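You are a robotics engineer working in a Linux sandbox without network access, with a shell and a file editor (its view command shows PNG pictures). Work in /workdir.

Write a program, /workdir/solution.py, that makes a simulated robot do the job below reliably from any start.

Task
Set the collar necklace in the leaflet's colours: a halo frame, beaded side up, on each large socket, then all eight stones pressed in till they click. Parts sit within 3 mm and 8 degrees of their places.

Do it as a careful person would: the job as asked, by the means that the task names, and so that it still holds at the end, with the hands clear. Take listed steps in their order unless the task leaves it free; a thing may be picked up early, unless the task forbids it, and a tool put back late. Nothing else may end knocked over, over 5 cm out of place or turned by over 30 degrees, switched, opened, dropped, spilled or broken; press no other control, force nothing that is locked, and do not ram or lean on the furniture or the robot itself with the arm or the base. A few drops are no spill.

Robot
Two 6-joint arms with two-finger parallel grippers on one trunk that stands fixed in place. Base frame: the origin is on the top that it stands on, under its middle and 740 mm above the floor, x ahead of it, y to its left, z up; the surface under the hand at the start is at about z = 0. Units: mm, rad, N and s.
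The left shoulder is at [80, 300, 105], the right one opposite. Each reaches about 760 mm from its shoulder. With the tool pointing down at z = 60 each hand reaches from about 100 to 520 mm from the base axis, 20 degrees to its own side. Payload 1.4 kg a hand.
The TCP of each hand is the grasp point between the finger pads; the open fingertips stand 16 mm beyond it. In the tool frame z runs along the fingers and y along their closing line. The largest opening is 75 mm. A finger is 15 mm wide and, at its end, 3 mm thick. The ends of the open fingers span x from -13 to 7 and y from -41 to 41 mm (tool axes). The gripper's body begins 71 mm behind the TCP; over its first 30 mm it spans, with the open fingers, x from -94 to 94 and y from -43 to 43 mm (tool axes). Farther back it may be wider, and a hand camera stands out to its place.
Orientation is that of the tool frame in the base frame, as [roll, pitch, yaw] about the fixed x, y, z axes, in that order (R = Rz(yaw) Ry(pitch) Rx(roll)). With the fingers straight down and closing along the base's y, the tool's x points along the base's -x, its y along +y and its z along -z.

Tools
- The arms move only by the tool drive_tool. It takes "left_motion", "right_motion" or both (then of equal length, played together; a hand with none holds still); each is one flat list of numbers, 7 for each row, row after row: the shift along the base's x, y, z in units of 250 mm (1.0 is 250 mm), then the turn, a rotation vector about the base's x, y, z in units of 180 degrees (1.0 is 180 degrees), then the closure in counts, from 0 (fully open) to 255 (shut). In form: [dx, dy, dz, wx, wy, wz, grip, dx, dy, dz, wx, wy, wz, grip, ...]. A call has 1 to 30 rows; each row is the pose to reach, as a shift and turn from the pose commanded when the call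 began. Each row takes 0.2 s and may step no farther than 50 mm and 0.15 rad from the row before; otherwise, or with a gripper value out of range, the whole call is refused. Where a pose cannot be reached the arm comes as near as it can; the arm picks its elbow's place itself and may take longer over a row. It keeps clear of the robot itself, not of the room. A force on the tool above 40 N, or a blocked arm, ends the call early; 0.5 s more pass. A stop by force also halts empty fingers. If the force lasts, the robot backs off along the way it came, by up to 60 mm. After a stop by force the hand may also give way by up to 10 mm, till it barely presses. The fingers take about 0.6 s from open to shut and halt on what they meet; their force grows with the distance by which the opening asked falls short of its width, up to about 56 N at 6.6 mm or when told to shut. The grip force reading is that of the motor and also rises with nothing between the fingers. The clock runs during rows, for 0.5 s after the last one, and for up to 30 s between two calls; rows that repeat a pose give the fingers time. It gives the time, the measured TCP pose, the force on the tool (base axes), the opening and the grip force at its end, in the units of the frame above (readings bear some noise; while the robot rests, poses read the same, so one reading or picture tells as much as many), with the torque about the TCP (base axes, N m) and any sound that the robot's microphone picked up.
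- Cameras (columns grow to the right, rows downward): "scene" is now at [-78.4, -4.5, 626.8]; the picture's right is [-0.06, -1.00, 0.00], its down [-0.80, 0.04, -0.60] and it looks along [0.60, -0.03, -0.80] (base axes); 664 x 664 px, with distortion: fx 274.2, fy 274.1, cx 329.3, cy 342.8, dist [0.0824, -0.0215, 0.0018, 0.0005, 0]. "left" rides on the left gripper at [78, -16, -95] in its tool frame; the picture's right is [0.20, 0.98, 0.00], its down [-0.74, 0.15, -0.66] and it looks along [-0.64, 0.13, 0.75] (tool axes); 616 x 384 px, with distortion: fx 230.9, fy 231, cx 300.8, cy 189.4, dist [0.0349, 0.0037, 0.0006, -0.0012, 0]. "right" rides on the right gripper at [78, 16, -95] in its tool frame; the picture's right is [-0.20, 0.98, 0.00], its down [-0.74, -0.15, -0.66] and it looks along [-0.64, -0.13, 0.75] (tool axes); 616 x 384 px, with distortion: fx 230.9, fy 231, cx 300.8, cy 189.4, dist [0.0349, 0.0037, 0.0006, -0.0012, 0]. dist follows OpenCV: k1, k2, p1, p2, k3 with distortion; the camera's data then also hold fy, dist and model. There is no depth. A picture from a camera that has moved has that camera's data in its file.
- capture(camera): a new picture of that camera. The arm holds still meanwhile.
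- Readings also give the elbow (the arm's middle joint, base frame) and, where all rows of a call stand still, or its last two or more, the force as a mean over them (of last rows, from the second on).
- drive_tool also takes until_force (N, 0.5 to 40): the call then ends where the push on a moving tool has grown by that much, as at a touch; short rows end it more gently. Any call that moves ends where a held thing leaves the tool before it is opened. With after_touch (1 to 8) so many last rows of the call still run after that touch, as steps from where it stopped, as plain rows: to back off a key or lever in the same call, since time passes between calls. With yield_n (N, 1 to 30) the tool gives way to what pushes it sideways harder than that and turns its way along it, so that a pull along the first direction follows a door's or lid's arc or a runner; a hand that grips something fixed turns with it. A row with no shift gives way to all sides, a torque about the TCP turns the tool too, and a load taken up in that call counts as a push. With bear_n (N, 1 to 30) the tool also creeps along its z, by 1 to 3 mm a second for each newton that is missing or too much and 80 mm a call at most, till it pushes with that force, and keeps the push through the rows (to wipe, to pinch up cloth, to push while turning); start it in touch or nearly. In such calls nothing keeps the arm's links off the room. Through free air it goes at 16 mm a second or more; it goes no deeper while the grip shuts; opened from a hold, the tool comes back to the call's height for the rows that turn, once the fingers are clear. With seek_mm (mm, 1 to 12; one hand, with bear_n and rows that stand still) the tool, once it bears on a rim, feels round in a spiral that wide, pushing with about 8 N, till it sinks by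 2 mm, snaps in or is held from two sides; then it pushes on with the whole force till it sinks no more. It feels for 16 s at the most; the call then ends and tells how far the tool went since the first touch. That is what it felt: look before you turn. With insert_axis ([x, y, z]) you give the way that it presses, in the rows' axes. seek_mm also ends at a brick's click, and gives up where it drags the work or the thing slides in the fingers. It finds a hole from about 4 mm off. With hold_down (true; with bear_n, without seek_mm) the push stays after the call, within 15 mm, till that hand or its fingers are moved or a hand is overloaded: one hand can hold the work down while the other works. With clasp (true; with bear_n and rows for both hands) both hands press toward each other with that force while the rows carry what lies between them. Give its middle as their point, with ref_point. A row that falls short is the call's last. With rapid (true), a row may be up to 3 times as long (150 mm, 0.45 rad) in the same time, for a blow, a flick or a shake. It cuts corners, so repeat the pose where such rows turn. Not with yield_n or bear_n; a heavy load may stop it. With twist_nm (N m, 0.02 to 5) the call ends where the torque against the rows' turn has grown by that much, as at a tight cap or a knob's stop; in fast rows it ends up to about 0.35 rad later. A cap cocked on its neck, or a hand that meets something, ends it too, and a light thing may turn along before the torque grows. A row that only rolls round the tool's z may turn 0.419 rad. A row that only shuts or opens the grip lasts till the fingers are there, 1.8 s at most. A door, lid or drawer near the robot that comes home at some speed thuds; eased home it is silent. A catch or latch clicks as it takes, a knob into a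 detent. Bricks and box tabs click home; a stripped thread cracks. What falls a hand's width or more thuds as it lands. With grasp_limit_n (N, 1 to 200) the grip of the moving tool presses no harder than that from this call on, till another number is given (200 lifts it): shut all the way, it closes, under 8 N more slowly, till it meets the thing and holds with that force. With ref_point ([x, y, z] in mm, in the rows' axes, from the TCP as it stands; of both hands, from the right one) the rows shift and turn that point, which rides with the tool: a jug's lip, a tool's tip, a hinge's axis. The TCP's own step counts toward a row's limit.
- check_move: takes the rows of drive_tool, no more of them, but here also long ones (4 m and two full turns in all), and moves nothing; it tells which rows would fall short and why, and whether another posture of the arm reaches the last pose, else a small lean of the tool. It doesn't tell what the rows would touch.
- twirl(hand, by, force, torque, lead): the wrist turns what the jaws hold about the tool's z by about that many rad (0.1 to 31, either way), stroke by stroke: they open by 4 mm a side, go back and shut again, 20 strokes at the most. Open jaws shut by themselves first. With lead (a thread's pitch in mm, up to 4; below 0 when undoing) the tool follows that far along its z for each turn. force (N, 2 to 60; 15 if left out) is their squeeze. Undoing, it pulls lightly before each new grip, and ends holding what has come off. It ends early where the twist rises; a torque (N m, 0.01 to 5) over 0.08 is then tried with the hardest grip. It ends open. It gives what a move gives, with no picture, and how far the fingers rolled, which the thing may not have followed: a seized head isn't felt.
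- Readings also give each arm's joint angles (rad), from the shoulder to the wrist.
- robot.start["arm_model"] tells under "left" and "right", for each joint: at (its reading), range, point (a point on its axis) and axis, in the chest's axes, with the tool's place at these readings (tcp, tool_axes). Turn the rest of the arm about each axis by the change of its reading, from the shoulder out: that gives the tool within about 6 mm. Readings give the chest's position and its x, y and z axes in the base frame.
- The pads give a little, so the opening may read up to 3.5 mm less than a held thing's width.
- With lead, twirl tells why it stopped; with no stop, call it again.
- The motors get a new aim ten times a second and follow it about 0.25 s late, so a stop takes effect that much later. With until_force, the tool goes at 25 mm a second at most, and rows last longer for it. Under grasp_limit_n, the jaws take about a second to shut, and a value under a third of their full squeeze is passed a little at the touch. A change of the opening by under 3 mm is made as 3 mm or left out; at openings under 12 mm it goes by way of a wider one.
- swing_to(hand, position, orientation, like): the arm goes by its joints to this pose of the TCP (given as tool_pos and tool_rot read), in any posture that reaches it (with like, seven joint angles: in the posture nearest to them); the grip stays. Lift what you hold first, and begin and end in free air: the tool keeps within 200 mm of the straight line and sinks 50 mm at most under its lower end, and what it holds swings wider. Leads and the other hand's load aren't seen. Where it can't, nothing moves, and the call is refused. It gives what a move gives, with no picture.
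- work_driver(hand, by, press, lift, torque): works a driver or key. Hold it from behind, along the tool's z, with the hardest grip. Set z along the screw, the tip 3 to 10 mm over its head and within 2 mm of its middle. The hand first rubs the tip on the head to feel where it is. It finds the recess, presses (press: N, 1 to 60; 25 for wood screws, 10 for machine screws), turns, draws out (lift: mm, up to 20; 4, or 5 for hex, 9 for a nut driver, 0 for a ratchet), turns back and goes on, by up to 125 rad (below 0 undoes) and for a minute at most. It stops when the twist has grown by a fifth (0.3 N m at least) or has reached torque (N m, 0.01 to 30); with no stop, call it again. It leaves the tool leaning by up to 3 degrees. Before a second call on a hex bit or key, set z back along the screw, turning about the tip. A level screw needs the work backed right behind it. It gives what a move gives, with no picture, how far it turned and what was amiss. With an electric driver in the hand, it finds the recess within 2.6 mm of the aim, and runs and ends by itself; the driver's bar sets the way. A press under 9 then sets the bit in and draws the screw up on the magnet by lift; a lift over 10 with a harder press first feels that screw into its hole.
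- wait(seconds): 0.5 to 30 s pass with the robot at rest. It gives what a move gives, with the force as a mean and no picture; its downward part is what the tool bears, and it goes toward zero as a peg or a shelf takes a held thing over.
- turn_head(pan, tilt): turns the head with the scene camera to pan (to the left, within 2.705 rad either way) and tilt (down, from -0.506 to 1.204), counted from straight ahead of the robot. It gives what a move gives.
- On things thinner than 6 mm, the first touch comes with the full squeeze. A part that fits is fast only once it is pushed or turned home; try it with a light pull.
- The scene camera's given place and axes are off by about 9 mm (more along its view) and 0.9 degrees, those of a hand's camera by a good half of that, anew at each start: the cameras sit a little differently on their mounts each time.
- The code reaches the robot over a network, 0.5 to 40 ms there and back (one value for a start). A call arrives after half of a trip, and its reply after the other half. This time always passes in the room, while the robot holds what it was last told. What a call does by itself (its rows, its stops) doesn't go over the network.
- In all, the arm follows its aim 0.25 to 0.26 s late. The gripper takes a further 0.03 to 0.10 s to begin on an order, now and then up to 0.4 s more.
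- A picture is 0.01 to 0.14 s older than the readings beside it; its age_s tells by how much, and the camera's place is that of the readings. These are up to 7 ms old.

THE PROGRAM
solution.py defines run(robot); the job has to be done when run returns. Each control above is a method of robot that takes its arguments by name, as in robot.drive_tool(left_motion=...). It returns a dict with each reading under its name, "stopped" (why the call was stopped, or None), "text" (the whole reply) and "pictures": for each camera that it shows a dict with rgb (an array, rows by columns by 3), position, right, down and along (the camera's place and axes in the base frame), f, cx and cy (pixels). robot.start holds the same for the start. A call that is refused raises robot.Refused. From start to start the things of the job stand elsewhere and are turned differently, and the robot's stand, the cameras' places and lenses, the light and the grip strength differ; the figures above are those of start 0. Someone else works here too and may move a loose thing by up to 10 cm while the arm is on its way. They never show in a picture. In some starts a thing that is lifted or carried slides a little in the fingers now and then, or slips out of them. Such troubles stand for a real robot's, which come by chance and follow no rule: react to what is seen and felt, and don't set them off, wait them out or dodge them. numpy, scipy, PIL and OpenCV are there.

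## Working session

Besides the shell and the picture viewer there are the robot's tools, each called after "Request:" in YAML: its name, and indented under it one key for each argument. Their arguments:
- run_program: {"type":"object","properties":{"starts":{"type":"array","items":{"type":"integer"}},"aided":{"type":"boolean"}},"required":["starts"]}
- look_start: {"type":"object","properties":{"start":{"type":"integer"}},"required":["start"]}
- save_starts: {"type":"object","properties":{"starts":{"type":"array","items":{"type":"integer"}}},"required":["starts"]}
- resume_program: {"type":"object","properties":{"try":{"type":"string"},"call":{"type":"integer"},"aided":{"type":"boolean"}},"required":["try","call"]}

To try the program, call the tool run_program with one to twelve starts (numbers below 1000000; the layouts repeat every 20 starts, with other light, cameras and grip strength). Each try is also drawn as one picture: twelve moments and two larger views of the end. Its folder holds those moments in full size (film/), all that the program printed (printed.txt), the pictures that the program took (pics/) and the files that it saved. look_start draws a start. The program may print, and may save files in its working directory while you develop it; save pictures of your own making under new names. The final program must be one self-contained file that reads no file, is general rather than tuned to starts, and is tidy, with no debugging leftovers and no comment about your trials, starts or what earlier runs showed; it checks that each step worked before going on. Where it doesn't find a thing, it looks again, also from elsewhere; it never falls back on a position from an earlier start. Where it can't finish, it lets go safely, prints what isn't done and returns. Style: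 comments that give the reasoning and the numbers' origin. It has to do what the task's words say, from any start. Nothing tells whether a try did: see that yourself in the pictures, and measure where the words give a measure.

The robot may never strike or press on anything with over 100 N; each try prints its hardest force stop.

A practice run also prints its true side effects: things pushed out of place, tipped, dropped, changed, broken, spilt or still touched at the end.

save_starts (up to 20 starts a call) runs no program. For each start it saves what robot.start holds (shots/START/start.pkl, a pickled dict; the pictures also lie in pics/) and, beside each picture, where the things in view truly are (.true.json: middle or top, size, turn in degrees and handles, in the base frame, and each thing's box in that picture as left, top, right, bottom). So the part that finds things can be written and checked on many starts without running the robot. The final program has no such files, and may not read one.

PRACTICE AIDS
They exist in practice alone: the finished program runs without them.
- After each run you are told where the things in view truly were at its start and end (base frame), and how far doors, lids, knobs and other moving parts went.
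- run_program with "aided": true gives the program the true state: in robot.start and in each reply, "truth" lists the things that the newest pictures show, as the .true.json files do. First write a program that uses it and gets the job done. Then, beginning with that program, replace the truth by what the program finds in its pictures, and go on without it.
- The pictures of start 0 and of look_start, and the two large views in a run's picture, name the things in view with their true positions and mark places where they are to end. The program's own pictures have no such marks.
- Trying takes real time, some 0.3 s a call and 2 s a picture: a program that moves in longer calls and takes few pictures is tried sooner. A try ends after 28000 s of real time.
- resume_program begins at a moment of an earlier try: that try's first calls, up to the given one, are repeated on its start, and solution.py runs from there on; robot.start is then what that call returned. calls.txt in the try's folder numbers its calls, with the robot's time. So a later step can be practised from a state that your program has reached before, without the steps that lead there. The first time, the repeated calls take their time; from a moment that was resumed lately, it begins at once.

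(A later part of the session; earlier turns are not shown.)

```bash
cd /workdir && cat src/45_parts.py
```

```text
# ------------------------------------------------------- measuring the parts

@dataclass(frozen=True)
class Shape:
    """A round part. Its origin is the middle of its rim's top face."""
    name: str
    radius: float
    rim: float            # height of the rim that the fingers take
    inner: float          # radius of a stone's dome or a frame's hole
    dome: float           # height over the origin
    foot: float           # depth under the origin: a stone's stud, a frame's underside
    stud: float           # the stud's radius

    def hull(self):
        rings = [(self.radius, 0), (self.radius, -self.rim), (0.65 * self.radius, -self.rim),
                 (self.stud, -self.foot), (0.6 * self.inner, 0.8 * self.dome), (0.2 * self.inner, self.dome)]
        return np.concatenate([r * heading(np.arange(12) * np.pi / 6) + z * UP for r, z in rings])


FRAME = Shape("frame", 15.0, 2.4, 6.3, 0.0, 2.4, 0.0)
LARGE = Shape("large stone", 10.1, 4.7, 8.8, 4.2, 8.9, 2.1)
MINI = Shape("mini stone", 6.55, 4.7, 5.7, 2.9, 8.75, 1.4)

# The kit's colours as log(R / G) and log(B / G), which shade leaves alone.
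PALETTE = {"teal": (-1.5, -0.05), "pink": (1.15, 0.7), "purple": (0.6, 1.3), "red": (1.5, 0.15),
           "white": (0.0, 0.0), "gold": (0.27, -1.0), "black": (0.0, 0.05)}
STONES = {"teal": LARGE, "pink": LARGE, "purple": LARGE, "red": MINI}


def chroma(rgb):
    level = np.log(np.maximum(rgb, 0) + 8)
    return level[..., [0, 2]] - level[..., 1:2]


def likeness(rgb, colour):
    """1 where rgb has that strong colour, falling to 0 halfway to grey or 30 degrees off its hue."""
    c, hue = chroma(rgb), np.array(PALETTE[colour])
    along, across = c @ unit(hue), np.abs(c @ unit([-hue[1], hue[0]]))
    return np.clip((along - 1.5 * across) / norm(hue) * 2.2 - 0.45, 0, 1)


@dataclass(eq=False)
class Part:
    shape: Shape
    colour: str           # None while a stone lies on its face
    centre: np.ndarray
    axis: np.ndarray
    score: float = 0.0

    def moved(self, T):
        return replace(self, centre=apply(T, self.centre), axis=T[:3, :3] @ self.axis)

    @property
    def middle(self):
        """The middle of the rim, where the fingers take it."""
        return self.centre - self.shape.rim / 2 * self.axis

    @property
    def foot(self):
        return self.centre - self.shape.foot * self.axis

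    @property
    def hull(self):
        return self.centre + self.shape.hull() @ np.r_[np.linalg.svd(self.axis[None])[2][1:], [self.axis]]

    @property
    def top(self):
        return self.hull[:, 2].max()

    def __str__(self):
        return f"{self.colour or 'overturned'} {self.shape.name}"


class Patch:
    """What a view shows round a point, squarely and in mm, ready to score outlines on."""
    HALF, PITCH = 24.0, 0.3

    def __init__(self, view, middle):
        self.eye, self.range = view.eye, norm(middle - view.eye)
        self.ahead = unit(middle - view.eye)
        side = unit(np.cross(self.ahead, view.T[:3, 1]))
        self.plane = np.array([side, np.cross(self.ahead, side)])
        span = np.arange(-self.HALF, self.HALF, self.PITCH)
        uv = view.project(middle + np.stack(np.meshgrid(span, span), -1) @ self.plane)
        self.rgb = np.maximum(view.sample(uv, how=cv2.INTER_CUBIC), 0)
        self.clear = view.sample(uv, view.clear, cv2.INTER_NEAREST).astype(np.float32)
        self.pixel = self.range / view.focal[0]          # mm
        self.maps = {}

    def soften(self, image, width):
        return cv2.GaussianBlur(image.astype(np.float32), (0, 0), max(width, 0.05) / self.PITCH)

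    def tint(self, colour):
        """The share of that colour in each pixel. Blur mixes evenly, so its edge stays in place."""
        like = likeness(self.rgb, colour)
        own = (self.rgb * like[..., None] ** 3).sum((0, 1)) / ((like ** 3).sum() + 1e-3)
        channel = own - own.mean()
        share = np.clip(self.rgb @ channel / (channel @ channel + 100), 0, 1.0)
        return share * self.soften(cv2.dilate(like, np.ones((9, 9))), 0.3)

    def slopes(self, colour, blur):
        """The picture's gradient tensor, the gradient of its likeness to colour, and where it is clear."""
        if (colour, blur) not in self.maps:
            gx, gy = np.gradient(self.soften(np.log(self.rgb + 12), 0.4 * self.pixel),
                                 self.PITCH / self.pixel, axis=(1, 0))
            tensor = np.stack([gx * gx, gx * gy, gy * gy], -1).mean(2)
            # Faint and glaring edges should count alike: 4 % a pixel gives half of the full score.
            peak = self.soften(cv2.dilate(tensor[..., 0] + tensor[..., 2], np.ones((7, 7))), 0.6)
            tensor = self.soften(tensor / (peak + 0.04 ** 2)[..., None], blur)
            width = np.hypot(blur, 0.6 * self.pixel)
            like = self.soften(self.tint(colour), np.hypot(blur, 0.3 * self.pixel)) if colour else 0 * self.clear
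            fall = np.gradient(-2.5 * width * like, self.PITCH, axis=(1, 0))
            self.maps[colour, blur] = tensor, np.dstack([*fall, self.clear]).astype(np.float32)
        return self.maps[colour, blur]

    def spot(self, points):
        """The patch's cells that show points."""
        sight = points - self.eye
        where = sight @ self.plane.T * self.range / (sight @ self.ahead)[..., None]
        return ((where + self.HALF) / self.PITCH).astype(np.float32).reshape(1, -1, 2)

    def colours(self, points):
        cells = self.spot(points)
        return cv2.remap(self.rgb, cells, None, cv2.INTER_LINEAR)[0][
            cv2.remap(self.clear, cells, None, cv2.INTER_NEAREST)[0] > 0]

    def blotch(self, point):
        """How much darker than its surroundings the darkest place within 2 mm of point is."""
        level = np.log(self.rgb.mean(2) + 12)
        dark = self.soften(level, 1.2) - self.soften(level, 0.35 * self.pixel)
        dark = cv2.dilate(dark * self.clear, cv2.getStructuringElement(cv2.MORPH_ELLIPSE, (13, 13)))
        return cv2.remap(dark, self.spot(point), None, cv2.INTER_LINEAR)[0, 0]

    def outline(self, shape, coloured, centres, axes, count=20):
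        """For many poses at once: the part's rings as points, normals and visible lengths.

        The rings are the dome's (or hole's) edge, the rim's upper and lower edge, and the stud.
        Each shows as an ellipse, drawn with y along the part's axis.
        """
        sight = centres - self.eye
        scale = self.range / (sight @ self.ahead)
        cos = -(axes * unit(sight)).sum(1)[:, None]
        sin, flat = np.sqrt(np.maximum(1 - cos ** 2, 0)), np.abs(cos)
        ey = unit((axes + cos * unit(sight)) @ self.plane.T + 1e-6)
        ex = ey[:, ::-1] * [1, -1]
        angle = (np.arange(count) + 0.5) * 2 * np.pi / count
        c, s = np.cos(angle), np.sin(angle)
        above, upper = cos > 0, s > 0
        bulge = np.hypot(shape.inner * cos, shape.dome * sin)
        rings = [(shape.inner, np.where(upper, bulge, shape.inner * flat), 0),
                 (shape.radius, shape.radius * flat, 0),
                 (shape.radius, shape.radius * flat, -shape.rim * sin),
                 (shape.stud, shape.stud, (1.5 - shape.foot) * sin)]
        x, y, nx, ny = (np.stack(np.broadcast_arrays(*column, cos), 1)[:, :-1] for column in
                        zip(*[(a * c, b * s + shift, b * c, a * s + 1e-6) for a, b, shift in rings]))
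        length = np.hypot(nx, ny)

        def within(k, a, b, shift):
            return (x[:, k] / a) ** 2 + ((y[:, k] - shift) / np.maximum(b, 1e-3)) ** 2 < 1

        # A white dome's edge runs into its bezel's, so it counts only where it stands out.
        # The rim mirrors the ground, so its far edge is faint, and it counts only clear of the near one.
        far = 0.7 * np.minimum(np.abs(ny[:, 1]) / length[:, 1] * shape.rim * sin / (2.5 * self.pixel), 1)
        seen = [above & (coloured or shape is FRAME) | upper & ~within(0, *rings[1]),
                np.where(above, ~(upper & within(1, shape.inner, bulge, 0)), upper * far),
                np.where(above, ~upper * far, 1),
                ~above | ~upper & ~within(3, *rings[2])]
        ex, ey = ex[:, None, None], ey[:, None, None]
        points = (sight @ self.plane.T)[:, None, None] + x[..., None] * ex + y[..., None] * ey
        normals = (nx[..., None] * ex + ny[..., None] * ey) / length[..., None]
        weights = length * np.stack(np.broadcast_arrays(*seen), 1) / (count * shape.radius)
        return points * scale[:, None, None, None], normals, weights

    def score(self, shape, colour, centres, axes, blur=0.0):
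        """How well the edges bear out each pose: about 0.7 for each clear ring, under 0 for none."""
        points, normals, weights = self.outline(shape, bool(colour), centres, axes)
        grid = ((points + self.HALF) / self.PITCH).astype(np.float32).reshape(len(centres), -1, 2)
        (xx, xy, yy), (gx, gy, clear) = (
            np.moveaxis(cv2.remap(image, grid, None, cv2.INTER_LINEAR).reshape(*weights.shape, 3), -1, 0)
            for image in self.slopes(colour, blur))
        nx, ny = np.moveaxis(normals, -1, 0)
        edge = xx * nx * nx + 2 * xy * nx * ny + yy * ny * ny - 0.15
        edge[:, 3] = 2 * ((xx + yy)[:, 3] - 0.2)      # a stud glints in all directions
        if colour:
            edge[:, 0] = 2 * ((gx * nx + gy * ny)[:, 0] - 0.25)
        return (edge * weights * clear).sum((1, 2))


def fit_part(part, patches, shift, turn, ground=None, rounds=12):
    """Refine a part's pose on the patches by drawing ever closer samples round the best ones.

    shift (mm, by axis) and turn (rad) say how far off the pose may be. Given the ground, the part
    has to rest on it.
    """
    rng = np.random.default_rng(0)
    colour = part.colour if part.colour != "white" and part.shape is not FRAME else None
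    weights = np.array([patch.pixel for patch in patches]) ** -1.0
    weights /= weights.sum()
    across = np.linalg.svd(part.axis[None])[2][1:]
    doubt = np.r_[np.broadcast_to(shift, 3), turn, turn] + 1e-6
    mean, root = np.zeros(5), np.diag(doubt)
    hull = part.hull - part.centre

    def judge(samples, blur):
        turns = Rotation.from_rotvec(samples[:, 3:] @ across).as_matrix()
        axes = turns @ part.axis
        # Turn about the part's middle, whose place the pictures tell best.
        centres = part.centre + samples[:, :3] + (axes - part.axis) * part.shape.rim / 3
        score = sum(w * patch.score(part.shape, colour, centres, axes, blur) for w, patch in zip(weights, patches))
        if ground:
            points = centres[:, None] + hull @ turns.transpose(0, 2, 1)
            sunk = (ground.support(points) - points[..., 2]).max(1)
            afloat = (points[..., 2] - ground.height(points, 1)).min(1)
            score -= 0.06 * np.clip(np.maximum(sunk, afloat) - 0.5, 0, 3)
        return score, centres, axes

    for _ in range(rounds):
        draws = rng.normal(size=(60, 5)) @ root.T
        samples = mean + np.r_[draws, -draws]
        blur = 0.9 if norm(root[:3].ravel()) > 2.2 else 0.0
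        score = judge(samples, blur)[0] - 0.003 * ((samples / doubt) ** 2).sum(1)
        best = samples[np.argsort(-score)[:16]]
        # The spread is taken about the old mean, so that it stays wide while the mean still moves.
        root = np.linalg.cholesky(0.7 * (best - mean).T @ (best - mean) / 16 + 0.1 * root @ root.T)
        mean = best[:10].mean(0)
    score, centres, axes = judge(mean[None], 0.0)
    return Part(part.shape, part.colour, centres[0], axes[0], score[0])


def ring_points(part, radii, z=0.0):
    across = np.linalg.svd(part.axis[None])[2][1:]
    circle = heading(np.arange(24) * np.pi / 12)[:, :2] @ across
    return np.concatenate([part.centre + z * part.axis + r * circle for r in radii])


def best_views(views, point, count=4):
    """The nearest views that show point and a good part of its surroundings."""
    around = point + np.r_[[np.zeros(3)], 7 * heading(np.arange(6.0))]
    shown = [v for v in views if v.placed and v.sees(around).sum() >= 6]
    shown.sort(key=lambda v: norm(v.eye - point))
    return [v for v in shown[:count] if norm(v.eye - point) < 1.8 * norm(shown[0].eye - point)]


def recognise_frame(views, point, ground):
    """The frame near point, if there is one. Gold and black both lack the blue of all that they lie on."""
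    views = best_views(views, point)
    if not views:
        return None
    patches = [Patch(v, point) for v in views]
    frame = fit_part(Part(FRAME, "black", point, UP), patches, (2, 2, 1.5), 0.15, ground)
    ring, outside = ([p.colours(ring_points(frame, radii)) for p in patches] for radii in ((9, 11, 13), (18, 19)))
    pairs = [(a, b) for a, b in zip(ring, outside) if min(len(a), len(b)) > 20]
    if not pairs:
        return None
    lack = np.median([np.log((np.median(b[:, 2]) + 8) / (np.median(a[:, 2]) + 8)) for a, b in pairs])
    hue = np.median([np.median(chroma(a), 0) for a, _ in pairs], 0)
    frame.colour = min(("gold", "black"), key=lambda name: norm(hue - PALETTE[name]))
    note('frame?',frame.centre,frame.score,lack,hue)  #dbg
    return frame if frame.score > 0.12 and lack > 0.15 and norm(hue - PALETTE[frame.colour]) < 0.6 else None


def recognise_stone(views, point, ground):
    """The stone that explains the pictures near point best, in any attitude; its score tells how well."""
    views = best_views(views, point)
    if not views:
        return None
    patches = [Patch(v, point) for v in views]
    disc = point + np.concatenate([r * heading(np.arange(12) * np.pi / 6) for r in (1.5, 3, 4.5, 6)])
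    pixels = np.concatenate([p.colours(disc) for p in patches])
    shares = {name: likeness(pixels, name).mean() for name in STONES}
    colour = max(shares, key=shares.get)
    kinds = [(STONES[colour], colour)] if shares[colour] > 0.12 else [(MINI, "white"), (LARGE, None)]
    axes = [UP, -UP] + [rot(heading(a) * tilt * DEG) @ UP for tilt in (45, 95) for a in np.arange(6) * np.pi / 3]

    def fit(stone, *doubt, rounds):
        stone = fit_part(stone, patches, *doubt, ground, rounds)
        facing = [p for p in patches if p.ahead @ stone.axis < -0.5]
        if stone.colour == "white" and facing:
            # A dome is smooth (under 5 %); the stud of a stone on its face makes a blotch (10 % and more).
            stone.score -= 3 * max(np.mean([p.blotch(stone.centre + 1.5 * stone.axis) for p in facing]) - 0.05, 0)
        if stone.colour is None and stone.axis[2] > 0:
            stone.score -= 0.3
        return stone

    guesses = [fit(Part(shape, name, point + 2 * axis, axis), 2.2, 0.3, rounds=4)
               for shape, name in kinds for axis in axes if name or axis[2] < 0]
    guesses.sort(key=lambda stone: -stone.score)
    stone = max((fit(guess, 1.0, 0.2, rounds=9) for guess in guesses[:4]), key=lambda stone: stone.score)
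    if stone.colour not in STONES:
        # A white dome and a stone's silver back are grey and light, unlike the mat, the table and the robot.
        body = np.concatenate([p.colours(ring_points(stone, (1, 2.5, 4), -1.0)) for p in patches])
        pale = ((norm(chroma(body)) < 0.3) & (body.mean(1) > 50)).sum() / max(len(body), 1)
        note('pale',pale,np.median(body,0))  #dbg
        stone.score -= max(0.7 - pale, 0)
    if stone.colour == "white" and stone.axis[2] < -0.3:
        stone.colour = None
    if tilt_of(stone.axis) < 20 * DEG:
        # Most stones stand on their studs, which tells their height and axis better than the pictures.
        for z in set(ground.support(stone.centre + 1.5 * heading(np.arange(6.0)))):
            upright = Part(stone.shape, stone.colour, np.r_[stone.centre[:2], z + stone.shape.foot], UP)
            upright = fit(upright, (1, 1, 0), 0, rounds=7)
            if upright.score > 0.8 * stone.score:
                stone = upright
    return stone


def hints(views, ground, low, high):
    """Places between the corners low and high that may hold a frame or a stone, likeliest first.

    The views are laid over each other at the parts' heights. A frame shows as a ring without blue,
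    a stone by its colour or by edges where the board and the collar have none.
    """
    xs, ys = (np.arange(a - 20, b + 20, 1.5) for a, b in zip(low, high))
    grid = np.stack(np.broadcast_arrays(xs[:, None], ys[None], 0.0), -1)
    layers = np.array([3.0, 8.0, 12.0, 16.5, 20.5])
    total, weights = np.zeros((len(layers), *grid.shape[:2], 2)), np.zeros((len(layers), *grid.shape[:2], 1))
    known = ground.edges()
    for view in views:
        if not view.placed:
            continue
        level = np.log(view.rgb + 12)
        slope = np.array(np.gradient(cv2.GaussianBlur(level, (0, 0), 0.7), axis=(0, 1)))
        energy = (slope ** 2).sum(0).mean(2)
        energy /= energy + 0.05 ** 2
        plain = view.clear.copy()
        uv = np.round(view.project(known)).astype(int)
        uv = uv[((uv >= 0) & (uv < plain.shape[::-1])).all(1)]
        plain[uv[:, 1], uv[:, 0]] = 0
        colour = np.max([likeness(view.rgb, name) for name in STONES], 0)
        marks = np.dstack([energy * cv2.erode(plain, np.ones((5, 5), np.uint8)) + colour,
                           level[..., 2], view.clear]).astype(np.float32)
        for k, z in enumerate(layers):
            seen = view.sample(view.project(grid + z * UP), marks)
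            weight = (seen[..., 2:] > 0.99) * (150 / norm(grid + z * UP - view.eye))[..., None] ** 4
            total[k] += weight * seen[..., :2]
            weights[k] += weight
    fused, floor = total / (weights + 1e-9), ground.support(grid)
    radius = norm(np.mgrid[-14:15, -14:15].T) * 1.5

    def mean(image, inner, outer):
        kernel = (radius >= inner) & (radius < outer)
        return cv2.filter2D(image, -1, kernel / kernel.sum())

    def peaks(responses, height, least):
        layer = np.abs(layers[:, None, None] - floor - height).argmin(0)
        response = np.take_along_axis(np.array(responses), layer[None], 0)[0] * ground.open(grid)
        cells = np.argwhere((response == cv2.dilate(response, np.ones((9, 9)))) & (response > least))
        found = [(response[i, j], np.array([xs[i], ys[j], floor[i, j] + height])) for i, j in cells]
        return sorted((pair for pair in found if (pair[1][:2] >= low).all() and (pair[1][:2] <= high).all()),
                      key=lambda pair: -pair[0])

    return (peaks([(mean(f[..., 1], 17, 21) - mean(f[..., 1], 8, 14)) * (cv2.erode(w[..., 0], np.ones((29, 29))) > 0)
                   for f, w in zip(fused, weights)], 2.5, 0.15),
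            peaks([mean(f[..., 0], 0, 7.5) - 0.5 * mean(f[..., 0], 13, 18) for f in fused], 7.0, 0.06))
```

```bash
cd /workdir && cat src/60_bench.py src/70_stock.py
```

```text
# ----------------------------------------------------- looking and travelling

CARRY_Z = 38.0            # fingertips in transit: a held stone clears one on the rim by 7 mm and can't fall far
YAWS = np.arange(-180, 180, 15) * DEG


def raised(T, z):
    """T lifted till its fingertips are at least at z."""
    return pose(T[:3, :3], T[:3, 3] + max(z - apply(T, TIP)[2], 0) * UP)


class Bench:
    """Both arms and what is known of the things before them."""

    def __init__(self, robot):
        self.robot = robot
        # Till the board is found, take it to lie straight ahead; that does for parking the arms.
        self.board, self.collar = flat_pose(320, 0, 0), np.r_[COLLAR_ON_BOARD, 0]
        self.arms = [Arm(robot, side, self.board) for side in ("left", "right")]
        self.out = list(self.arms)          # the arms that aren't parked
        self.loose = []                     # the parts that are still to be set
        self.frames, self.stones = {}, {}   # the colours that are set, by socket
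        self.held = None                    # the part in a hand, in that tool's frame
        self.last_seen = None               # the place of the part that is being worked on
        self.setbacks = 0
        self.rng = np.random.default_rng(0)

    @property
    def parts(self):
        """All parts that lie or sit somewhere."""
        return (self.loose + [self.seated(k, FRAME, colour) for k, colour in self.frames.items()]
                + [self.seated(k, LARGE if k < 5 else MINI, colour) for k, colour in self.stones.items()])

    def seated(self, k, shape, colour):
        foot = PLATE_Z if shape is FRAME else SOCKET_Z - CLICK_DEPTH
        return Part(shape, colour, np.r_[self.socket(k)[:2], foot + shape.foot], UP)

    def socket(self, k):
        return apply(flat_pose(*self.collar), SOCKETS[k])

    def ground(self, without=None):
        # The head's mast stands at the base's origin; each arm's foot on a plate 200 mm long.
        base = np.linalg.inv(self.board)
        robot_parts = [(*base[:2, 3], 55, 700)]
        for arm in self.arms:
            robot_parts += [(*arm.foot[:2], 52, 150)] + [(*arm.foot[:2] + y * base[:2, 1], 48, 5) for y in (-68, 68)]
        return Ground(self.collar, robot_parts, [p for p in self.parts if p is not without])

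    def look(self, arm):
        """Take a picture with a hand's camera, and place it, the arm and the collar by it."""
        view = arm.capture()
        for other in self.arms:
            other.hide(view, 2 if other is arm else 5)
        parts = self.parts + ([self.held.moved(arm.tool)] if self.held else [])
        view.hidden = [(p.middle, p.shape.radius + (0 if p.shape is FRAME else 1.5)) for p in parts
                       if p.shape is not FRAME or norm(POSTS - p.centre[:2]).min() > 3]
        collar = locate(arm, view, self.collar, (1, 1, DEG))
        if collar is not None:
            self.collar = collar
        event('view',T=view.T,side=arm.side,mount=arm.mount,opening=arm.opening,collar=self.collar,placed=view.placed,tag=getattr(self,'tag',''),held=self.held and vars(self.held)|{'shape':self.held.shape.name})  #dbg
        return view

    def overview(self):
        """Park the arms and find board and collar with the head's camera; gives its view."""
        for arm in list(self.out):
            self.park(arm)
        pan, tilt = self.robot.start["head pan, tilt"]
        for turn in ((0, 0), (0.12, 0), (-0.12, 0.05), (0, -0.12)):
            if any(turn):
                self.robot.turn_head(pan=pan + turn[0], tilt=min(tilt + turn[1], 1.2))
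            found = find_board(self.robot.capture(camera="scene")["pictures"]["scene"])
            if found:
                break
        else:
            raise Trouble("the head's camera doesn't show the board with the collar")
        board, view, collar = found
        shift = gap(board, self.board)
        if norm(shift[:3]) + 300 * abs(shift[5]) > 10:
            self.board, self.loose = board, []
            for arm in self.arms:
                arm.forget(board)
        if norm((collar - self.collar) * [1, 1, 100]) > 3:
            self.collar = collar
        for arm in self.arms:
            arm.hide(view, 5)
        return view

    def strain(self, arm, T):
        """The cost of a pose for an arm: near its limits, stretched out or across the other's side."""
        x, y, _ = apply(self.board, T[:3, 3])
        side = y if arm.side == "left" else -y
        # Close to the robot the mast is in the way of an arm that reaches across.
        within = side > max(-170, 80 - x) and norm(T[:2, 3] - arm.foot[:2]) < 620
        q = arm.solve(T) if within else None
        if q is None or arm.room(q) < 2 * DEG or q[2] > 2.6:
            return np.inf
        return (max(1 - arm.room(q) / (12 * DEG), 0) + 2 * max(q[2] - 2.0, 0) + max(-side, 0) / 150
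                + 0.25 * abs(q[5]))

    def cheapest(self, options, extra):
        """Of (cost, option) pairs, the cheapest once extra(option), which is slow, is added.

        After setbacks the costs are shaken a little, so that what failed isn't tried just so again.
        """
        best = np.inf, None
        options = [(cost + 0.3 * min(self.setbacks, 4) * self.rng.random(), option) for cost, option in options]
        for cost, option in sorted(options, key=lambda pair: pair[0]):
            if cost >= best[0]:
                break
            cost += extra(option)
            if cost < best[0]:
                best = cost, option
        return best

    def park(self, arm):
        """Draw an arm back beside its own foot, out of the other's way and the head camera's."""
        out = 1 if arm.side == "left" else -1
        goal = np.linalg.inv(self.board) @ placed(down(0.2 * out, -25 * DEG), arm.pivots[0] * [1, 1, 0]
                                                  + [185, 35 * out, 125])
        self.sweep(arm, goal)
        self.out.remove(arm)

    def travel(self, arm, goal, opening=None):
        """Bring a hand to goal. Only one arm at a time is out over the board."""
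        for other in list(self.out):
            if other is not arm:
                self.park(other)
        self.out = [arm]
        self.sweep(arm, goal, opening)

    def sweep(self, arm, goal, opening=None, pace=30.0):
        """Lift the hand, take it round whatever is in the way, and let it down to goal."""
        ground, here = self.ground(), arm.tool
        if apply(here, TIP)[2] < CARRY_Z - 6:
            arm.move(raised(here, CARRY_Z), pace=9)
            here = arm.tool
        over = raised(goal, CARRY_Z)
        hub = arm.foot + 290 * unit([1, -0.5 * np.sign(arm.foot[1] - self.arms[arm is self.arms[0]].foot[1]), 0])
        hub[2] = max(55, min(apply(here, TIP)[2], apply(over, TIP)[2]))
        halfway = placed(here[:3, :3], apply(over, TIP)), placed(over[:3, :3], apply(here, TIP))
        best = np.inf, None
        for via in ([], halfway[:1], halfway[1:], [placed(down(0), hub)],
                    [placed(here[:3, :3], hub), placed(over[:3, :3], hub)], [raised(here, 100), raised(over, 100)]):
            path = arm.route(list(via) + [over], pace)
            if path:
                points = np.array([apply(arm.true(q)[0], np.r_[BODY, [TIP]]) for q in path])
                depth = max(min(ground.depth(points, 8), 3), ground.depth(points, 3))
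                best = min(best, (depth, path), key=lambda pair: pair[0])
                if depth < 0:
                    break
        note('travel',arm.side,apply(goal,TIP),'depth',best[0],len(via))  #dbg
        arm.play(best[1] if best[0] < 6 else None, opening)
        if over[2, 3] > goal[2, 3] + 0.5:
            arm.move(goal)

    def viewpoint(self, point, arms, height, earlier=()):
        """An arm and a pose from which its camera sees point well, and from a new side."""
        ground, options = self.ground(), []
        for arm in arms:
            for yaw in YAWS:
                for lean in np.array([0, -15, -30]) * DEG:
                    # The camera sees best a little behind the fingertips; if need be it looks past them.
                    for ahead, cost in ((0.45 * height - 5, 0), (-30, 1.0), (-110, 2.5)):
                        T = placed(down(yaw, lean), np.r_[point[:2], height] + ahead * heading(yaw))
                        sight = unit(apply(T, arm.mount[:3, 3]) - point)
                        cost += sum(2.5 * max(1 - norm(sight - unit(v.eye - point)) / 0.65, 0) for v in earlier)
                        cost += self.blindness(point, yaw) + abs(lean) / (50 * DEG) + 0.6 * (arm not in self.out)
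                        options.append((cost, (arm, T)))
        return self.cheapest(options, lambda o: ground.crowding(o[1], 0, 20) + self.strain(*o))[1]

    def blindness(self, point, yaw):
        """The cost of looking from point away from the collar, whose edges place a picture best."""
        away = point[:2] - self.collar[:2]
        return 0.5 * (1 + heading(yaw)[:2] @ unit(away)) * min(norm(away) / 150, 1)

    def views_of(self, point, count, height=CARRY_Z, arms=None, earlier=()):
        """Up to count new views of point, each from another side."""
        views = []
        for _ in range(count):
            found = self.viewpoint(point, arms or self.arms, height, [*earlier, *views])
            if found:
                self.travel(*found, opening=20)
                views.append(self.look(found[0]))
        return views


# ------------------------------------------------------------- taking stock

KIT = Counter({FRAME: 5, LARGE: 5, MINI: 3})


def grid_points(xs, ys):
    return np.array([(x, y, 10.0) for x in xs for y in ys])


class Stock(Bench):
    """Finding the parts."""

    @property
    def missing(self):
        return KIT - Counter(part.shape for part in self.parts)

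    def survey(self, points):
        """Views from close above that show each point's surroundings twice."""
        views = []
        for arm in sorted(self.arms, key=lambda arm: arm not in self.out):
            mine = [p for p in points if min(self.arms, key=lambda a: norm(a.foot - p)) is arm]
            if mine and arm.untaught:
                # The arm's readings are still centimetres off; the collar is the landmark to begin on.
                views += self.views_of(self.socket(2), 2, 65, [arm])
                if arm.untaught:
                    continue
            while mine:
                point = mine.pop(int(np.argmin(norm(np.array(mine) - arm.tool[:3, 3]))))
                around = point + 25 * heading(np.arange(4) * np.pi / 2)
                earlier = [v for v in views if v.placed and norm(v.eye - point) < 235 and v.sees(around).all()]
                if len(earlier) < 2:
                    views += self.views_of(point, 1, 55, [arm], earlier)
        return views

    def inspect(self, part):
        """Measure a part afresh from three sides; None if there is none at its place."""
        self.tag = 'close'  #dbg
        views, ground = self.views_of(part.middle, 3), self.ground(without=part)
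        if part.shape is FRAME:
            return recognise_frame(views, part.centre, ground)
        stone = recognise_stone(views, part.middle, ground)
        note('inspect',part,part.centre,'->',stone and (str(stone),stone.centre,round(tilt_of(stone.axis)/DEG),round(float(stone.score),2)))  #dbg
        return stone if stone and stone.score > 0.2 and self.vacant(stone, part) else None

    def vacant(self, part, without=None):
        """Whether a newly found part is neither a known one nor one of the board's white rings."""
        taken = [(p.middle, p.shape.radius) for p in self.parts
                 if p is not without and (p.shape is FRAME) == (part.shape is FRAME)]
        if part.shape is not FRAME and part.colour not in STONES:
            taken += [((x, y, HOLDER_Z - 3), r) for x, y, r, _ in HOLDERS] + [((*p, POST_Z - 3), POST_R) for p in POSTS]
        return all(norm(part.middle - middle) > radius for middle, radius in taken)

    def search(self, views, low, high):
        """Recognise anew all loose parts between the corners low and high."""
        old = [p for p in self.loose if (p.centre[:2] > low).all() and (p.centre[:2] < high).all()]
        self.loose = [p for p in self.loose if p not in old]
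        ground = self.ground()
        likely = [p.centre for p in old if p.shape is FRAME] + [np.r_[post, POST_Z - 0.6] for post in POSTS]
        likely += [self.seated(k, FRAME, None).centre for k in range(5)]
        for point in likely + [point for _, point in hints(views, ground, low, high)[0][:12]]:
            if self.missing[FRAME] and self.vacant(Part(FRAME, None, point, UP)):
                frame = recognise_frame(views, point, ground)
                if frame and norm(POSTS - frame.centre[:2]).min() > 3:
                    frame = self.inspect(frame)
                if frame and self.vacant(frame):
                    self.loose.append(frame)

        ground, doubtful = self.ground(), []
        likely = [p.middle for p in old if p.shape is not FRAME]
        for point in likely + [point for _, point in hints(views, ground, low, high)[1][:20]]:
            if any(norm(point[:2] - p.middle[:2]) < p.shape.radius + 2 for p in self.parts + doubtful):
                continue
            stone = recognise_stone(views, point, ground)
            if stone and stone.score > 0.12 and self.vacant(stone):
                close = [v for v in best_views(views, point) if norm(v.eye - point) < 250]
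                note('candidate',stone,stone.centre,tilt_of(stone.axis)/DEG,stone.score,len(close))  #dbg
                if stone.colour in STONES and stone.score > 0.3 and len(close) > 1:
                    self.loose.append(stone)
                else:
                    # Few and far views fit anything, so their score says less.
                    stone.score *= (2 + len(close)) / 6
                    doubtful.append(stone)
        for stone in sorted(doubtful, key=lambda stone: -stone.score)[:8]:
            if self.missing[LARGE] or self.missing[MINI]:
                stone = self.inspect(stone)
                if stone and self.missing[stone.shape]:
                    self.loose.append(stone)
        note('stock',*[f'{p}{p.centre.round()}{tilt_of(p.axis)/DEG:.0f}' for p in self.loose])  #dbg

    def take_stock(self, near=None):
        """Look for what is missing: round near, then on the board, then wherever a hand reaches."""
        self.tag = 'survey'  #dbg
        if near is not None:
            views = self.survey(near * [1, 1, 0] + grid_points((-60, 60), (-60, 60)))
            self.search(views + self.views_of(near, 1, 55), near[:2] - 115, near[:2] + 115)
        areas = grid_points((-190, -80, 30, 130), range(-240, 241, 120)), \
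            grid_points(range(-300, 141, 110), range(-360, 361, 90))
        for points in areas:
            if self.missing:
                self.tag = 'survey'  #dbg
                scene = self.overview()
                views = self.survey(points[self.ground().open(points)])
                self.search([scene] + views, np.array([-400, -430]), np.array([LEAFLET_X, 430]))

    def pattern(self):
        """The leaflet's colours for frames and stones, once they agree with the parts at hand."""
        panel, ground = apply(LEAFLET, PANEL), self.ground()
        options = [(back / 40 + abs(yaw) / 30 + 0.5 * (arm not in self.out),
                    (arm, placed(down(yaw * DEG, lean * DEG), np.r_[panel[:2], 55] - back * heading(yaw * DEG))))
                   for arm in self.arms for back in (115, 145, 175, 205) for yaw in range(-30, 31, 15)
                   for lean in (-22, -30)]
        colours = None
        for _ in range(4):
            chosen = self.cheapest(options, lambda o: ground.crowding(o[1], 75, 75) + self.strain(*o))[1]
            if chosen is None:
                break
            options = [(cost, o) for cost, o in options if norm(o[1][:3, 3] - chosen[1][:3, 3]) > 20]
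            self.travel(*chosen, opening=75)
            self.tag = 'leaflet'  #dbg
            colours = read_leaflet(self.look(chosen[0])) or colours
            if colours and not Counter(p.colour for p in self.parts if p.colour) - Counter(sum(colours, [])):
                break
        if colours is None:
            raise Trouble("the leaflet can't be read")
        return colours
```

```bash
cd /workdir && cat src/80_hands.py src/90_job.py; cat dev/tail.py dev/brief.py dev/build.py
```

```text
# ----------------------------------------------------------- picking and placing

MAX_LEAN = 42 * DEG        # beyond it the gripper's body comes down on the table
CLEARANCE = 9.0            # by which the fingers open wider than a part


@dataclass
class Grip:
    arm: Arm
    R: np.ndarray          # the tool's axes
    point: np.ndarray      # where in the tool's frame the part's middle is to be


def pitch_of(axis, yaw):
    """How far an axis leans towards yaw."""
    return np.arctan2(axis @ heading(yaw), axis[2])


def righted(R, axis):
    """R turned the shortest way till axis, given in its frame, points up."""
    turn = np.cross(R @ axis, UP)
    return rot(unit(turn) * tilt_of(R @ axis)) @ R


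class Hands(Stock):
    """Taking parts up and setting them down."""

    def room_cost(self, ground, arm, T, shape):
        yaw = np.arctan2(-T[0, 1], T[1, 1])
        cost = ground.crowding(T, 2 * shape.radius, 2 * shape.radius + CLEARANCE) + self.blindness(T[:3, 3], yaw)
        return cost if np.isinf(cost) else cost + self.strain(arm, T) + self.strain(arm, raised(T, CARRY_Z)) / 10

    def grip_at(self, ground, part, arm, yaw, lean):
        """A grip on a part's rim, and what it loses by keeping the fingertips off the ground."""
        # The tips reach 0.5 mm past the middle of a rim that is in line with them, and so stay clear
        # of a frame under the stone; a rim that lies across them needs more. A leaning hand takes
        # the part nearer to its low corner.
        bite = 1.3 if part.shape is FRAME else 0.5 + 1.7 * abs(np.sin(pitch_of(part.axis, yaw) - lean))
        R, point = down(yaw, lean), TIP - [2.5 * np.sin(lean), 0, bite]
        width = 2 * part.shape.radius
        fingers = apply(placed(R, part.middle, point), finger_cloud(width, width + CLEARANCE))
        lift = max((ground.support(fingers) - fingers[:, 2]).max() + 0.2, 0)
        return Grip(arm, R, point - lift * R[2]), 2 * lift if lift < bite + 0.3 else np.inf

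    def plan_grip(self, part, extra):
        """The best grip on a part, given extra(arm, yaw, lean) as the cost of what is to follow."""
        ground, options = self.ground(without=part), []
        for yaw in np.r_[YAWS, np.arctan2(part.axis[1], part.axis[0]) + [0, np.pi]]:
            # The pads turn a part square to them only if it is nearly so.
            askew = abs(np.arcsin(part.axis @ heading(yaw + np.pi / 2)))
            for lean in np.array([0, -10, 10, -20, 20, -30, 30, -36, 36, -42, 42]) * DEG if askew < 30 * DEG else []:
                for arm in self.arms:
                    cost = (askew / (9 * DEG)) ** 2 + abs(lean) / (20 * DEG) + 0.3 * (arm not in self.out)
                    options.append((cost + extra(arm, yaw, lean), (arm, yaw, lean)))

        def room(option):
            grip, cost = self.grip_at(ground, part, *option)
            return cost + self.room_cost(ground, grip.arm, placed(grip.R, part.middle, grip.point), part.shape)

        cost, option = self.cheapest(options, room)
        note('grip',part,cost,option and (option[0].side,round(option[1]/DEG),round(option[2]/DEG)))  #dbg
        return cost, option and self.grip_at(ground, part, *option)[0]

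    def plan_seat(self, arm, held, k):
        """The cost and the tool's axes with which arm best sets a held part on socket k."""
        ground, goal = self.ground(), self.seated(k, held.shape, held.colour).centre
        options = [(0.0, righted(down(yaw), held.axis)) for yaw in YAWS]
        return self.cheapest(options, lambda R: self.room_cost(ground, arm, placed(R, goal, held.centre), held.shape))

    def steer(self, arm, point, target, tolerance, look=None):
        """Bring a point of the tool to target(), and check by the camera (by look, if given).

        The tolerance is along the camera's heading, along the closing line and in height. Each
        trim lands about 0.7 mm at random, so it takes some tries, and the later ones may be less good.
        """
        seen = False
        for tries in range(24):
            T = arm.tool
            miss, side = target() - apply(T, point), unit(T[:3, 1] * [1, 1, 0])
            off = norm(np.array([np.cross(side, UP), side, UP]) @ miss / tolerance)
            if off < 1.2 + max(tries - 8, 0) / 10:
                if seen:
                    note('steer',tries,miss)  #dbg
                    return
                (look or self.look)(arm)
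                seen = True
                continue
            if norm(miss) > 5:
                arm.move(pose(T[:3, :3], T[:3, 3] + miss), pace=6)
            else:
                arm.trim(point, miss)
            seen = False
        raise Trouble(f"the {arm.side} hand stays {norm(miss):.1f} mm off its aim")

    def sight(self, arm, part, doubt=1.0):
        """Find a part again in a new picture, where errors of the hand's place cancel."""
        view = self.look(arm)
        found = fit_part(part, [Patch(view, part.middle)], (doubt, doubt, 0), 0, rounds=8)
        note('sight',found.centre-part.centre,found.score,part.score)  #dbg
        if found.score < 0.05 or norm(found.centre - part.centre) > 2.5 * doubt:
            self.loose.remove(part)
            raise Trouble(f"the {part} isn't where it was")
        part.centre = found.centre

    def feel(self, arm):
        """Check that the part is still between the fingers. The pads give by up to 3.5 mm."""
        if not -4.5 < arm.opening - 2 * self.held.shape.radius < 1.0:
            raise Trouble(f"the fingers are {arm.opening:.1f} mm apart, which doesn't fit the {self.held}")

    def gauge(self, arm, doubt):
        """Measure the held part's place between the fingers."""
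        self.feel(arm)
        view = copy(self.look(arm))
        view.T = arm.mount
        patch = Patch(view, self.held.middle)
        found = fit_part(self.held, [patch], doubt, 0, rounds=9)
        free = fit_part(found, [patch], (1, 0.5, 1), 0.2)  #dbg
        note('gauge',found.centre,found.centre-self.held.centre,found.score,'w',arm.opening,'free',free.centre-found.centre,np.cross(found.axis,free.axis)/DEG,free.score)  #dbg
        self.held = found

    def pick(self, part, grip):
        arm, opening = grip.arm, 2 * part.shape.radius + CLEARANCE
        self.tag = 'pick'  #dbg
        over = part.top + 5 - apply(placed(grip.R, part.middle, grip.point), finger_cloud(0, 0))[:, 2].min()
        self.travel(arm, placed(grip.R, part.middle + (over + 3) * UP, grip.point), opening)
        self.sight(arm, part, 2.0)
        self.steer(arm, grip.point, lambda: part.middle + over * UP, (1.5, 1.2, 3))
        arm.move(placed(grip.R, part.middle + 2.5 * UP, grip.point), pace=5)
        self.sight(arm, part)
        # A stone on its stud tips if one finger reaches it much before the other.
        self.steer(arm, grip.point, lambda: part.middle, (1.5, 0.8 if part.shape is FRAME else 0.45, 0.5),
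                   lambda arm: self.sight(arm, part))
        held = part.moved(np.linalg.inv(arm.tool))
        arm.close()
        self.loose.remove(part)
        axis = unit(held.axis * [1, 0, 1])
        self.held = replace(held, axis=axis, centre=held.middle * [1, 0, 1] + axis * part.shape.rim / 2)
        self.gauge(arm, (1.5, 0.3, 0))
        arm.move(raised(arm.tool, CARRY_Z), pace=6)
        self.gauge(arm, (1.5, 0.3, 0))

    def let_go(self, arm):
        """Take the push off, open the fingers and draw them up. Gives the part as it was left."""
        arm.send([arm.q + np.clip(arm.order - arm.q, -FRICTION / 2, FRICTION / 2)] * 2)
        part, self.held = self.held.moved(arm.tool), None
        arm.open(2 * part.shape.radius + CLEARANCE)
        arm.move(raised(arm.tool, CARRY_Z), pace=5)
        return part

    def set_down(self, arm, k):
        """Stand the held part on a free spot of the mat, handy for socket k; as upright as the hand can lean."""
        ground, held = self.ground(), self.held
        self.tag = 'down'  #dbg
        fitter = min(self.arms, key=lambda a: norm(a.foot - self.socket(k)))
        spots = grid_points(range(-120, 111, 10), range(-220, 221, 10)) * [1, 1, 0] + BOARD_Z * UP
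        spots = spots[ground.height(spots, int(held.shape.radius) + 12) <= BOARD_Z]
        spots = spots[norm(spots[:, None] - apply(flat_pose(*self.collar), SOCKETS)).min(1) > 45]
        costs = (sum(np.maximum(np.abs(norm(spots - a.foot) - 300) - 50, 0) / 40 for a in (arm, fitter))
                 + norm(spots - self.socket(2)) / 200 + 0.5 * (ground.height(spots, 32) > BOARD_Z))
        needed = -pitch_of(down(0) @ held.axis, 0)
        options = []
        for cost, spot in sorted(zip(costs, spots), key=lambda pair: pair[0])[:60:5]:
            for lean in {np.clip(needed, -most, most) for most in (MAX_LEAN, 36 * DEG, 25 * DEG, 0)}:
                for yaw in YAWS[::2]:
                    R = righted(down(yaw, lean), held.axis) if lean == needed else down(yaw, lean)
                    lowest = held.foot if lean == needed else held.hull[np.argmin(held.hull @ R[2])]
                    options.append((cost + abs(lean - needed) / (4 * DEG), (R, spot, lowest)))
        cost, option = self.cheapest(options, lambda o: self.room_cost(ground, arm, placed(*o), held.shape))
        if option is None:
            raise Trouble(f"there is no room to set the {held} down")
        R, spot, lowest = option
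        note('down',spot,cost,needed/DEG,tilt_of(R@held.axis)/DEG)  #dbg
        self.travel(arm, placed(R, spot + 8 * UP, lowest))
        self.gauge(arm, (1.5, 0.3, 0))
        self.steer(arm, lowest, lambda: spot + 2 * UP, (4, 4, 1.2))
        arm.lower(lowest, 5)
        self.look(arm)
        note('touch',apply(arm.tool,lowest)-spot)  #dbg
        self.loose.append(self.let_go(arm))

    def aim(self, arm, k, foot, offset, tolerance):
        """Hold foot just over socket k, where the shoulder's arc will take it down to the socket's middle."""
        arc = arm.levers(foot)[:, 1]
        self.steer(arm, foot, lambda: self.socket(k) + offset + 1.5 * UP + 3 * arc / arc[2] * [1, 1, 0], tolerance)

    def carry(self, arm, k):
        """Take the held part over socket k, after a look at what is there."""
        R = self.plan_seat(arm, self.held, k)[1]
        if R is None:
            raise Trouble(f"the {arm.side} hand has no room at socket {k + 1}")
        self.tag = 'seat'  #dbg
        if self.held.shape is LARGE:
            # With the hand a little past it, the camera sees the frame clear of the stone.
            past = placed(R, self.socket(k) + 14 * UP - 22 * unit(R[:, 0] * [1, 1, 0]), self.held.foot)
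            self.travel(arm, past if np.isfinite(self.room_cost(self.ground(), arm, past, LARGE))
                        else placed(R, self.socket(k) + 35 * UP, self.held.foot))
            self.check_frames([self.look(arm)], [k])
        self.travel(arm, placed(R, self.socket(k) + 12 * UP, self.held.foot))
        self.gauge(arm, (1.5, 0.3, 0))

    def check_frames(self, views, sockets):
        """Make sure that the frames on these sockets still lie there, as far as the views show them."""
        ground = Ground(self.collar, [])
        for k in sockets:
            place = self.seated(k, FRAME, None).centre
            frame = recognise_frame(views, place, ground)
            if best_views(views, place) and not (frame and norm((frame.centre - place)[:2]) < 3.5):
                self.last_seen = place
                raise Trouble(f"the {self.frames.pop(k)} frame doesn't lie on socket {k + 1}")

    def seat_frame(self, arm, k):
        """Lay the held frame over socket k; its hole leaves 1.8 mm all round."""
        self.carry(arm, k)
        for _ in range(4):
            foot = self.held.foot
            self.aim(arm, k, foot, 0, (0.6, 0.6, 1.0))
            arm.lower(foot, 9)
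            self.gauge(arm, (1, 0.3, 0))
            place = apply(arm.tool, self.held.foot) - self.socket(k)
            note('frame down',k,place)  #dbg
            if place[2] < PLATE_Z - SOCKET_Z + 1.8 and norm(place[:2]) < 2.5:
                self.frames[k] = self.let_go(arm).colour
                self.check_frames([self.look(arm)], [k])
                return
            arm.move(placed(arm.tool[:3, :3], self.socket(k) + 4 * UP, foot), pace=4)
        raise Trouble(f"the {self.held} doesn't go down over socket {k + 1}")

    def seat_stone(self, arm, k):
        """Set the held stone's stud into the funnel of socket k and press till it clicks."""
        self.carry(arm, k)
        ahead, clicks = unit(-arm.tool[:3, 0] * [1, 1, 0]), arm.clicks
        for offset in (0, 0, 1, -1, 0, 2, -2):
            foot = self.held.foot
            self.aim(arm, k, foot, offset * ahead, (0.5, 0.5, 1.0))
            arm.lower(foot, 8)
            self.gauge(arm, (1, 0.3, 0))
            place = apply(arm.tool, self.held.foot) - self.socket(k)
            note('stud down',k,offset,place)  #dbg
            # On the socket's rim the stud stops 0.7 mm under its top, in the funnel 2.6 mm.
            if arm.clicks > clicks or place[2] < -1.6 and norm(place[:2]) < 2.5:
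                break
            arm.move(placed(arm.tool[:3, :3], self.socket(k) + 4 * UP, foot), pace=4)
        else:
            raise Trouble(f"the {self.held} doesn't find socket {k + 1}")
        if arm.clicks == clicks:
            arm.press(foot, (12, 18, 24) if not TOP else (6,))
        stone = self.let_go(arm)
        if arm.clicks > clicks:
            self.stones[k] = stone.colour
        else:
            # Held a little askew or too deep, a stone doesn't go home; let go, it can right itself.
            stone = replace(stone, centre=self.socket(k) + (stone.shape.foot - 2.8) * UP, axis=UP)
            self.loose.append(stone)
            self.press_home(stone, k)

    def press_home(self, stone, k):
        """Press on the dome of a stone that stands in socket k with the shut fingertips."""
        ground, crown = self.ground(without=stone), stone.centre + stone.shape.dome * UP
        self.tag = 'top'  #dbg
        options = [(abs(lean) / 8 + 0.6 * (arm not in self.out), (arm, placed(down(yaw, lean * DEG), crown)))
                   for arm in self.arms for yaw in YAWS for lean in (0, -10, 10)]
        chosen = self.cheapest(options, lambda o: self.room_cost(ground, *o, MINI))[1]
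        if chosen is None:
            raise Trouble(f"no hand reaches socket {k + 1}")
        arm, T = chosen
        self.travel(arm, raised(T, crown[2] + 8), 2 * stone.shape.radius + CLEARANCE)
        self.sight(arm, stone)
        if norm((stone.centre - self.socket(k))[:2]) > 2.5:
            raise Trouble(f"the {stone} doesn't stand in socket {k + 1}")
        arm.open(0)
        clicks = arm.clicks
        self.aim(arm, k, TIP, (crown[2] - SOCKET_Z + 1) * UP, (1.0, 0.7, 1.0))
        arm.lower(TIP, 7)
        note('top down',apply(arm.tool,TIP)-crown)  #dbg
        arm.press(TIP, (12, 18, 24, 30))
        arm.move(raised(arm.tool, CARRY_Z), pace=5)
        if arm.clicks == clicks:
            raise Trouble(f"the {stone} doesn't click into socket {k + 1}")
        self.loose.remove(stone)
        self.stones[k] = stone.colour


TOP = True  #dbg


# ------------------------------------------------------------------- the job

class Job(Hands):

    def __init__(self, robot):
        super().__init__(robot)
        self.colours = None       # of the frames and of the stones, from the leaflet

    def in_the_way(self, stone):
        """Whether a stone lies where a frame that isn't yet set, or the fingers round it, must go."""
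        return any(norm((stone.centre - self.socket(k))[:2]) < stone.shape.radius + (22 if k < 5 else 12)
                   for k in range(8) if k not in (self.frames if k < 5 else self.stones))

    def next_task(self):
        """The part to take next and its socket, which is None if it is only to be moved or turned over."""
        for part in self.loose:
            if part.shape is not FRAME and (part.colour is None or self.in_the_way(part)):
                return part, None
        frames, stones = self.colours
        wanted = [(k, colour) for k, colour in enumerate(frames) if k not in self.frames]
        wanted += [(k, colour) for k, colour in enumerate(stones)
                   if k not in self.stones and (k >= 5 or k in self.frames)]
        # Parts of one colour go to their sockets without crossing over.
        costs = np.array([[norm(p.centre - self.socket(k)) ** 2 + 1e7 * (p.colour != colour) for p in self.loose]
                          for k, colour in wanted]).reshape(len(wanted), len(self.loose))
        for row, column in zip(*linear_sum_assignment(costs)):
            if costs[row, column] < 1e7:
                return self.loose[column], wanted[row][0]
        return None, None

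    def handle(self, part, k):
        """Take a part one step on: to its socket if one grip does it, else upright to a handy spot."""
        self.last_seen = part.centre
        if part.shape is not FRAME or norm(POSTS - part.centre[:2]).min() > 3:
            found = self.inspect(part)
            self.loose.remove(part)
            if found is None:
                raise Trouble(f"the {part} isn't where it was")
            self.loose.append(found)
            if found.colour != part.colour:
                return
            part = found
        note('== handle',part,part.centre,tilt_of(part.axis)/DEG,'->',k)  #dbg
        if k is not None and tilt_of(part.axis) < 8 * DEG:
            seats = {}

            def seating(arm, yaw, lean):
                if abs(lean) > (11 if part.shape is FRAME else 21) * DEG:
                    return np.inf
                if (arm, lean) not in seats:
                    axis = down(0, lean)[2]
                    held = replace(part, axis=axis, centre=TIP - [0, 0, 1] + axis * part.shape.rim / 2)
                    seats[arm, lean] = self.plan_seat(arm, held, k)[0]
                return seats[arm, lean]

            cost, grip = self.plan_grip(part, seating)
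            if cost < 9:
                self.pick(part, grip)
                (self.seat_frame if part.shape is FRAME else self.seat_stone)(grip.arm, k)
                return

        def righting(arm, yaw, lean):
            left = abs((pitch_of(part.axis, yaw) - lean + np.pi) % (2 * np.pi) - np.pi)
            return left / (30 * DEG) + (3 + (left - MAX_LEAN) / (5 * DEG) if left > MAX_LEAN else 0)

        grip = self.plan_grip(part, righting)[1]
        if grip is None:
            raise Trouble(f"no hand can get at the {part}")
        self.pick(part, grip)
        self.set_down(grip.arm, 2 if k is None else k)

    def recover(self):
        """Free the hand: set down what it still holds, or else open it just a little, and lift it."""
        for arm in self.out:
            arm.send([arm.q] * 2)
            if self.held:
                self.last_seen = apply(arm.tool, self.held.centre)
                try:
                    self.feel(arm)
                    self.set_down(arm, 2)
                except Trouble:
                    if self.held:
                        self.let_go(arm)

    def work(self):
        self.take_stock()
        self.colours = self.pattern()
        note(self.colours)  #dbg
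        for _ in range(70):
            try:
                if self.missing:
                    self.take_stock(self.last_seen)
                part, k = self.next_task()
                if part is None:
                    break
                self.handle(part, k)
            except Trouble as trouble:
                print(f"Setback: {trouble}.")
                note('!! ',trouble)  #dbg
                self.setbacks += 1
                self.recover()
                if self.setbacks > 8:
                    break
        for arm in list(self.out):
            self.park(arm)
        print(self.frames, self.stones)


def run(robot):
    Job(robot).work()

import pickle as _pk, time as _tm, traceback as _tb
np.set_printoptions(precision=2,suppress=True,linewidth=200)
_NOTES=[];_LOG=[];_EV=[]
def note(*a):
    s=' '.join(f'{x:.2f}' if isinstance(x,(float,np.floating)) else str(x) for x in a);_NOTES.append(f'[{len(_LOG)}] '+s)
    if globals().get('_ECHO'): print(_NOTES[-1])
def event(kind,**k):
    import copy
    _EV.append((len(_LOG),kind,copy.deepcopy(k)))
class _Spy:
    def __init__(s,r): s._r=r;s.start=r.start;s.Refused=r.Refused;s.truth=r.start.get('truth')
    def __getattr__(s,n):
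        def f(**k):
            r=getattr(s._r,n)(**k);c=dict(r)
            if r.get('pictures'): c['pictures']={h:{**P,'rgb':cv2.imencode('.png',np.asarray(P['rgb']))[1]} for h,P in r['pictures'].items()}
            if r.get('truth'): s.truth=r['truth']
            _LOG.append((n,k,c));return r
        return f
_run=globals().get('run')
def run(robot):
    t=_tm.time()
    try: _run(_Spy(robot))
    except Exception: note(_tb.format_exc());print(_tb.format_exc()[-900:])
    finally:
        _pk.dump((robot.start,_LOG),open('log.pkl','wb'));open('notes.txt','w').write('\n'.join(_NOTES)+'\n');_pk.dump(_EV,open('ev.pkl','wb'))
        print('calls',len(_LOG),'real s',round(_tm.time()-t),'cpu',round(_tm.process_time()))
# brief.py RUN : one line per handled part
import sys,glob,re
for run in sorted(glob.glob(f'/workdir/runs/{sys.argv[1]}*')):
    print('##',run.split('/')[-1]);line=''
    for n in open(run+'/notes.txt'):
        n=re.sub(r'\s+',' ',n.strip()).replace('[ ','[').replace(' ]',']');m=re.match(r'\[(\d+)\] (.*)',n)
        if not m: continue
        i,t=m.groups()
        if t.startswith('== '): print(line);line=f'{i} '+t[10:].replace(' stone','').replace(' large','L').replace(' mini','M');g=0
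        elif t.startswith('grip'): line+=' g'+t[t.rfind(' ',0,t.find('(')-1):].replace("'",'').replace(' ','')
        elif t.startswith('gauge'):
            g+=1
            if g==1: line+=' h'+t[6:t.find(']')+1]
            else:
                d=[float(x) for x in re.findall(r'\[(.*?)\]',t)[1].split()]
                if max(map(abs,d))>.5: line+=f' SL{i}{d[:2]}'
        elif t.startswith('stud down') or t.startswith('frame down') or t.startswith('top down'): line+=f' {t[0]}{i}'+t[t.find('['):]
        elif t.startswith('press'):
            if 'snap' in t: line+=' SNAP'+t.split()[1]
        elif t.startswith('down'): line+=' SET'+t[4:]
        elif t.startswith('!!'): line+=f' !!{i}'+t[2:]
        elif t.startswith('Trace'): line+=' TRACEBACK'
    print(line)
import sys,glob,re
src=''.join(open(f).read() for f in sorted(glob.glob('/workdir/src/*.py')))
mode=sys.argv[1] if len(sys.argv)>1 else 'dev'
if mode=='final':
    src=''.join(l for l in src.splitlines(True) if not l.rstrip().endswith('#dbg'))
    open('/workdir/solution.py','w').write(src.rstrip()+'\n')
else:
    tail=open('/workdir/dev/tail.py').read()
    open('/workdir/dev/sol.py','w').write(src+tail)
    if mode!='lib': open('/workdir/solution.py','w').write(src+(open(mode).read() if mode!='dev' else '')+tail)
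```

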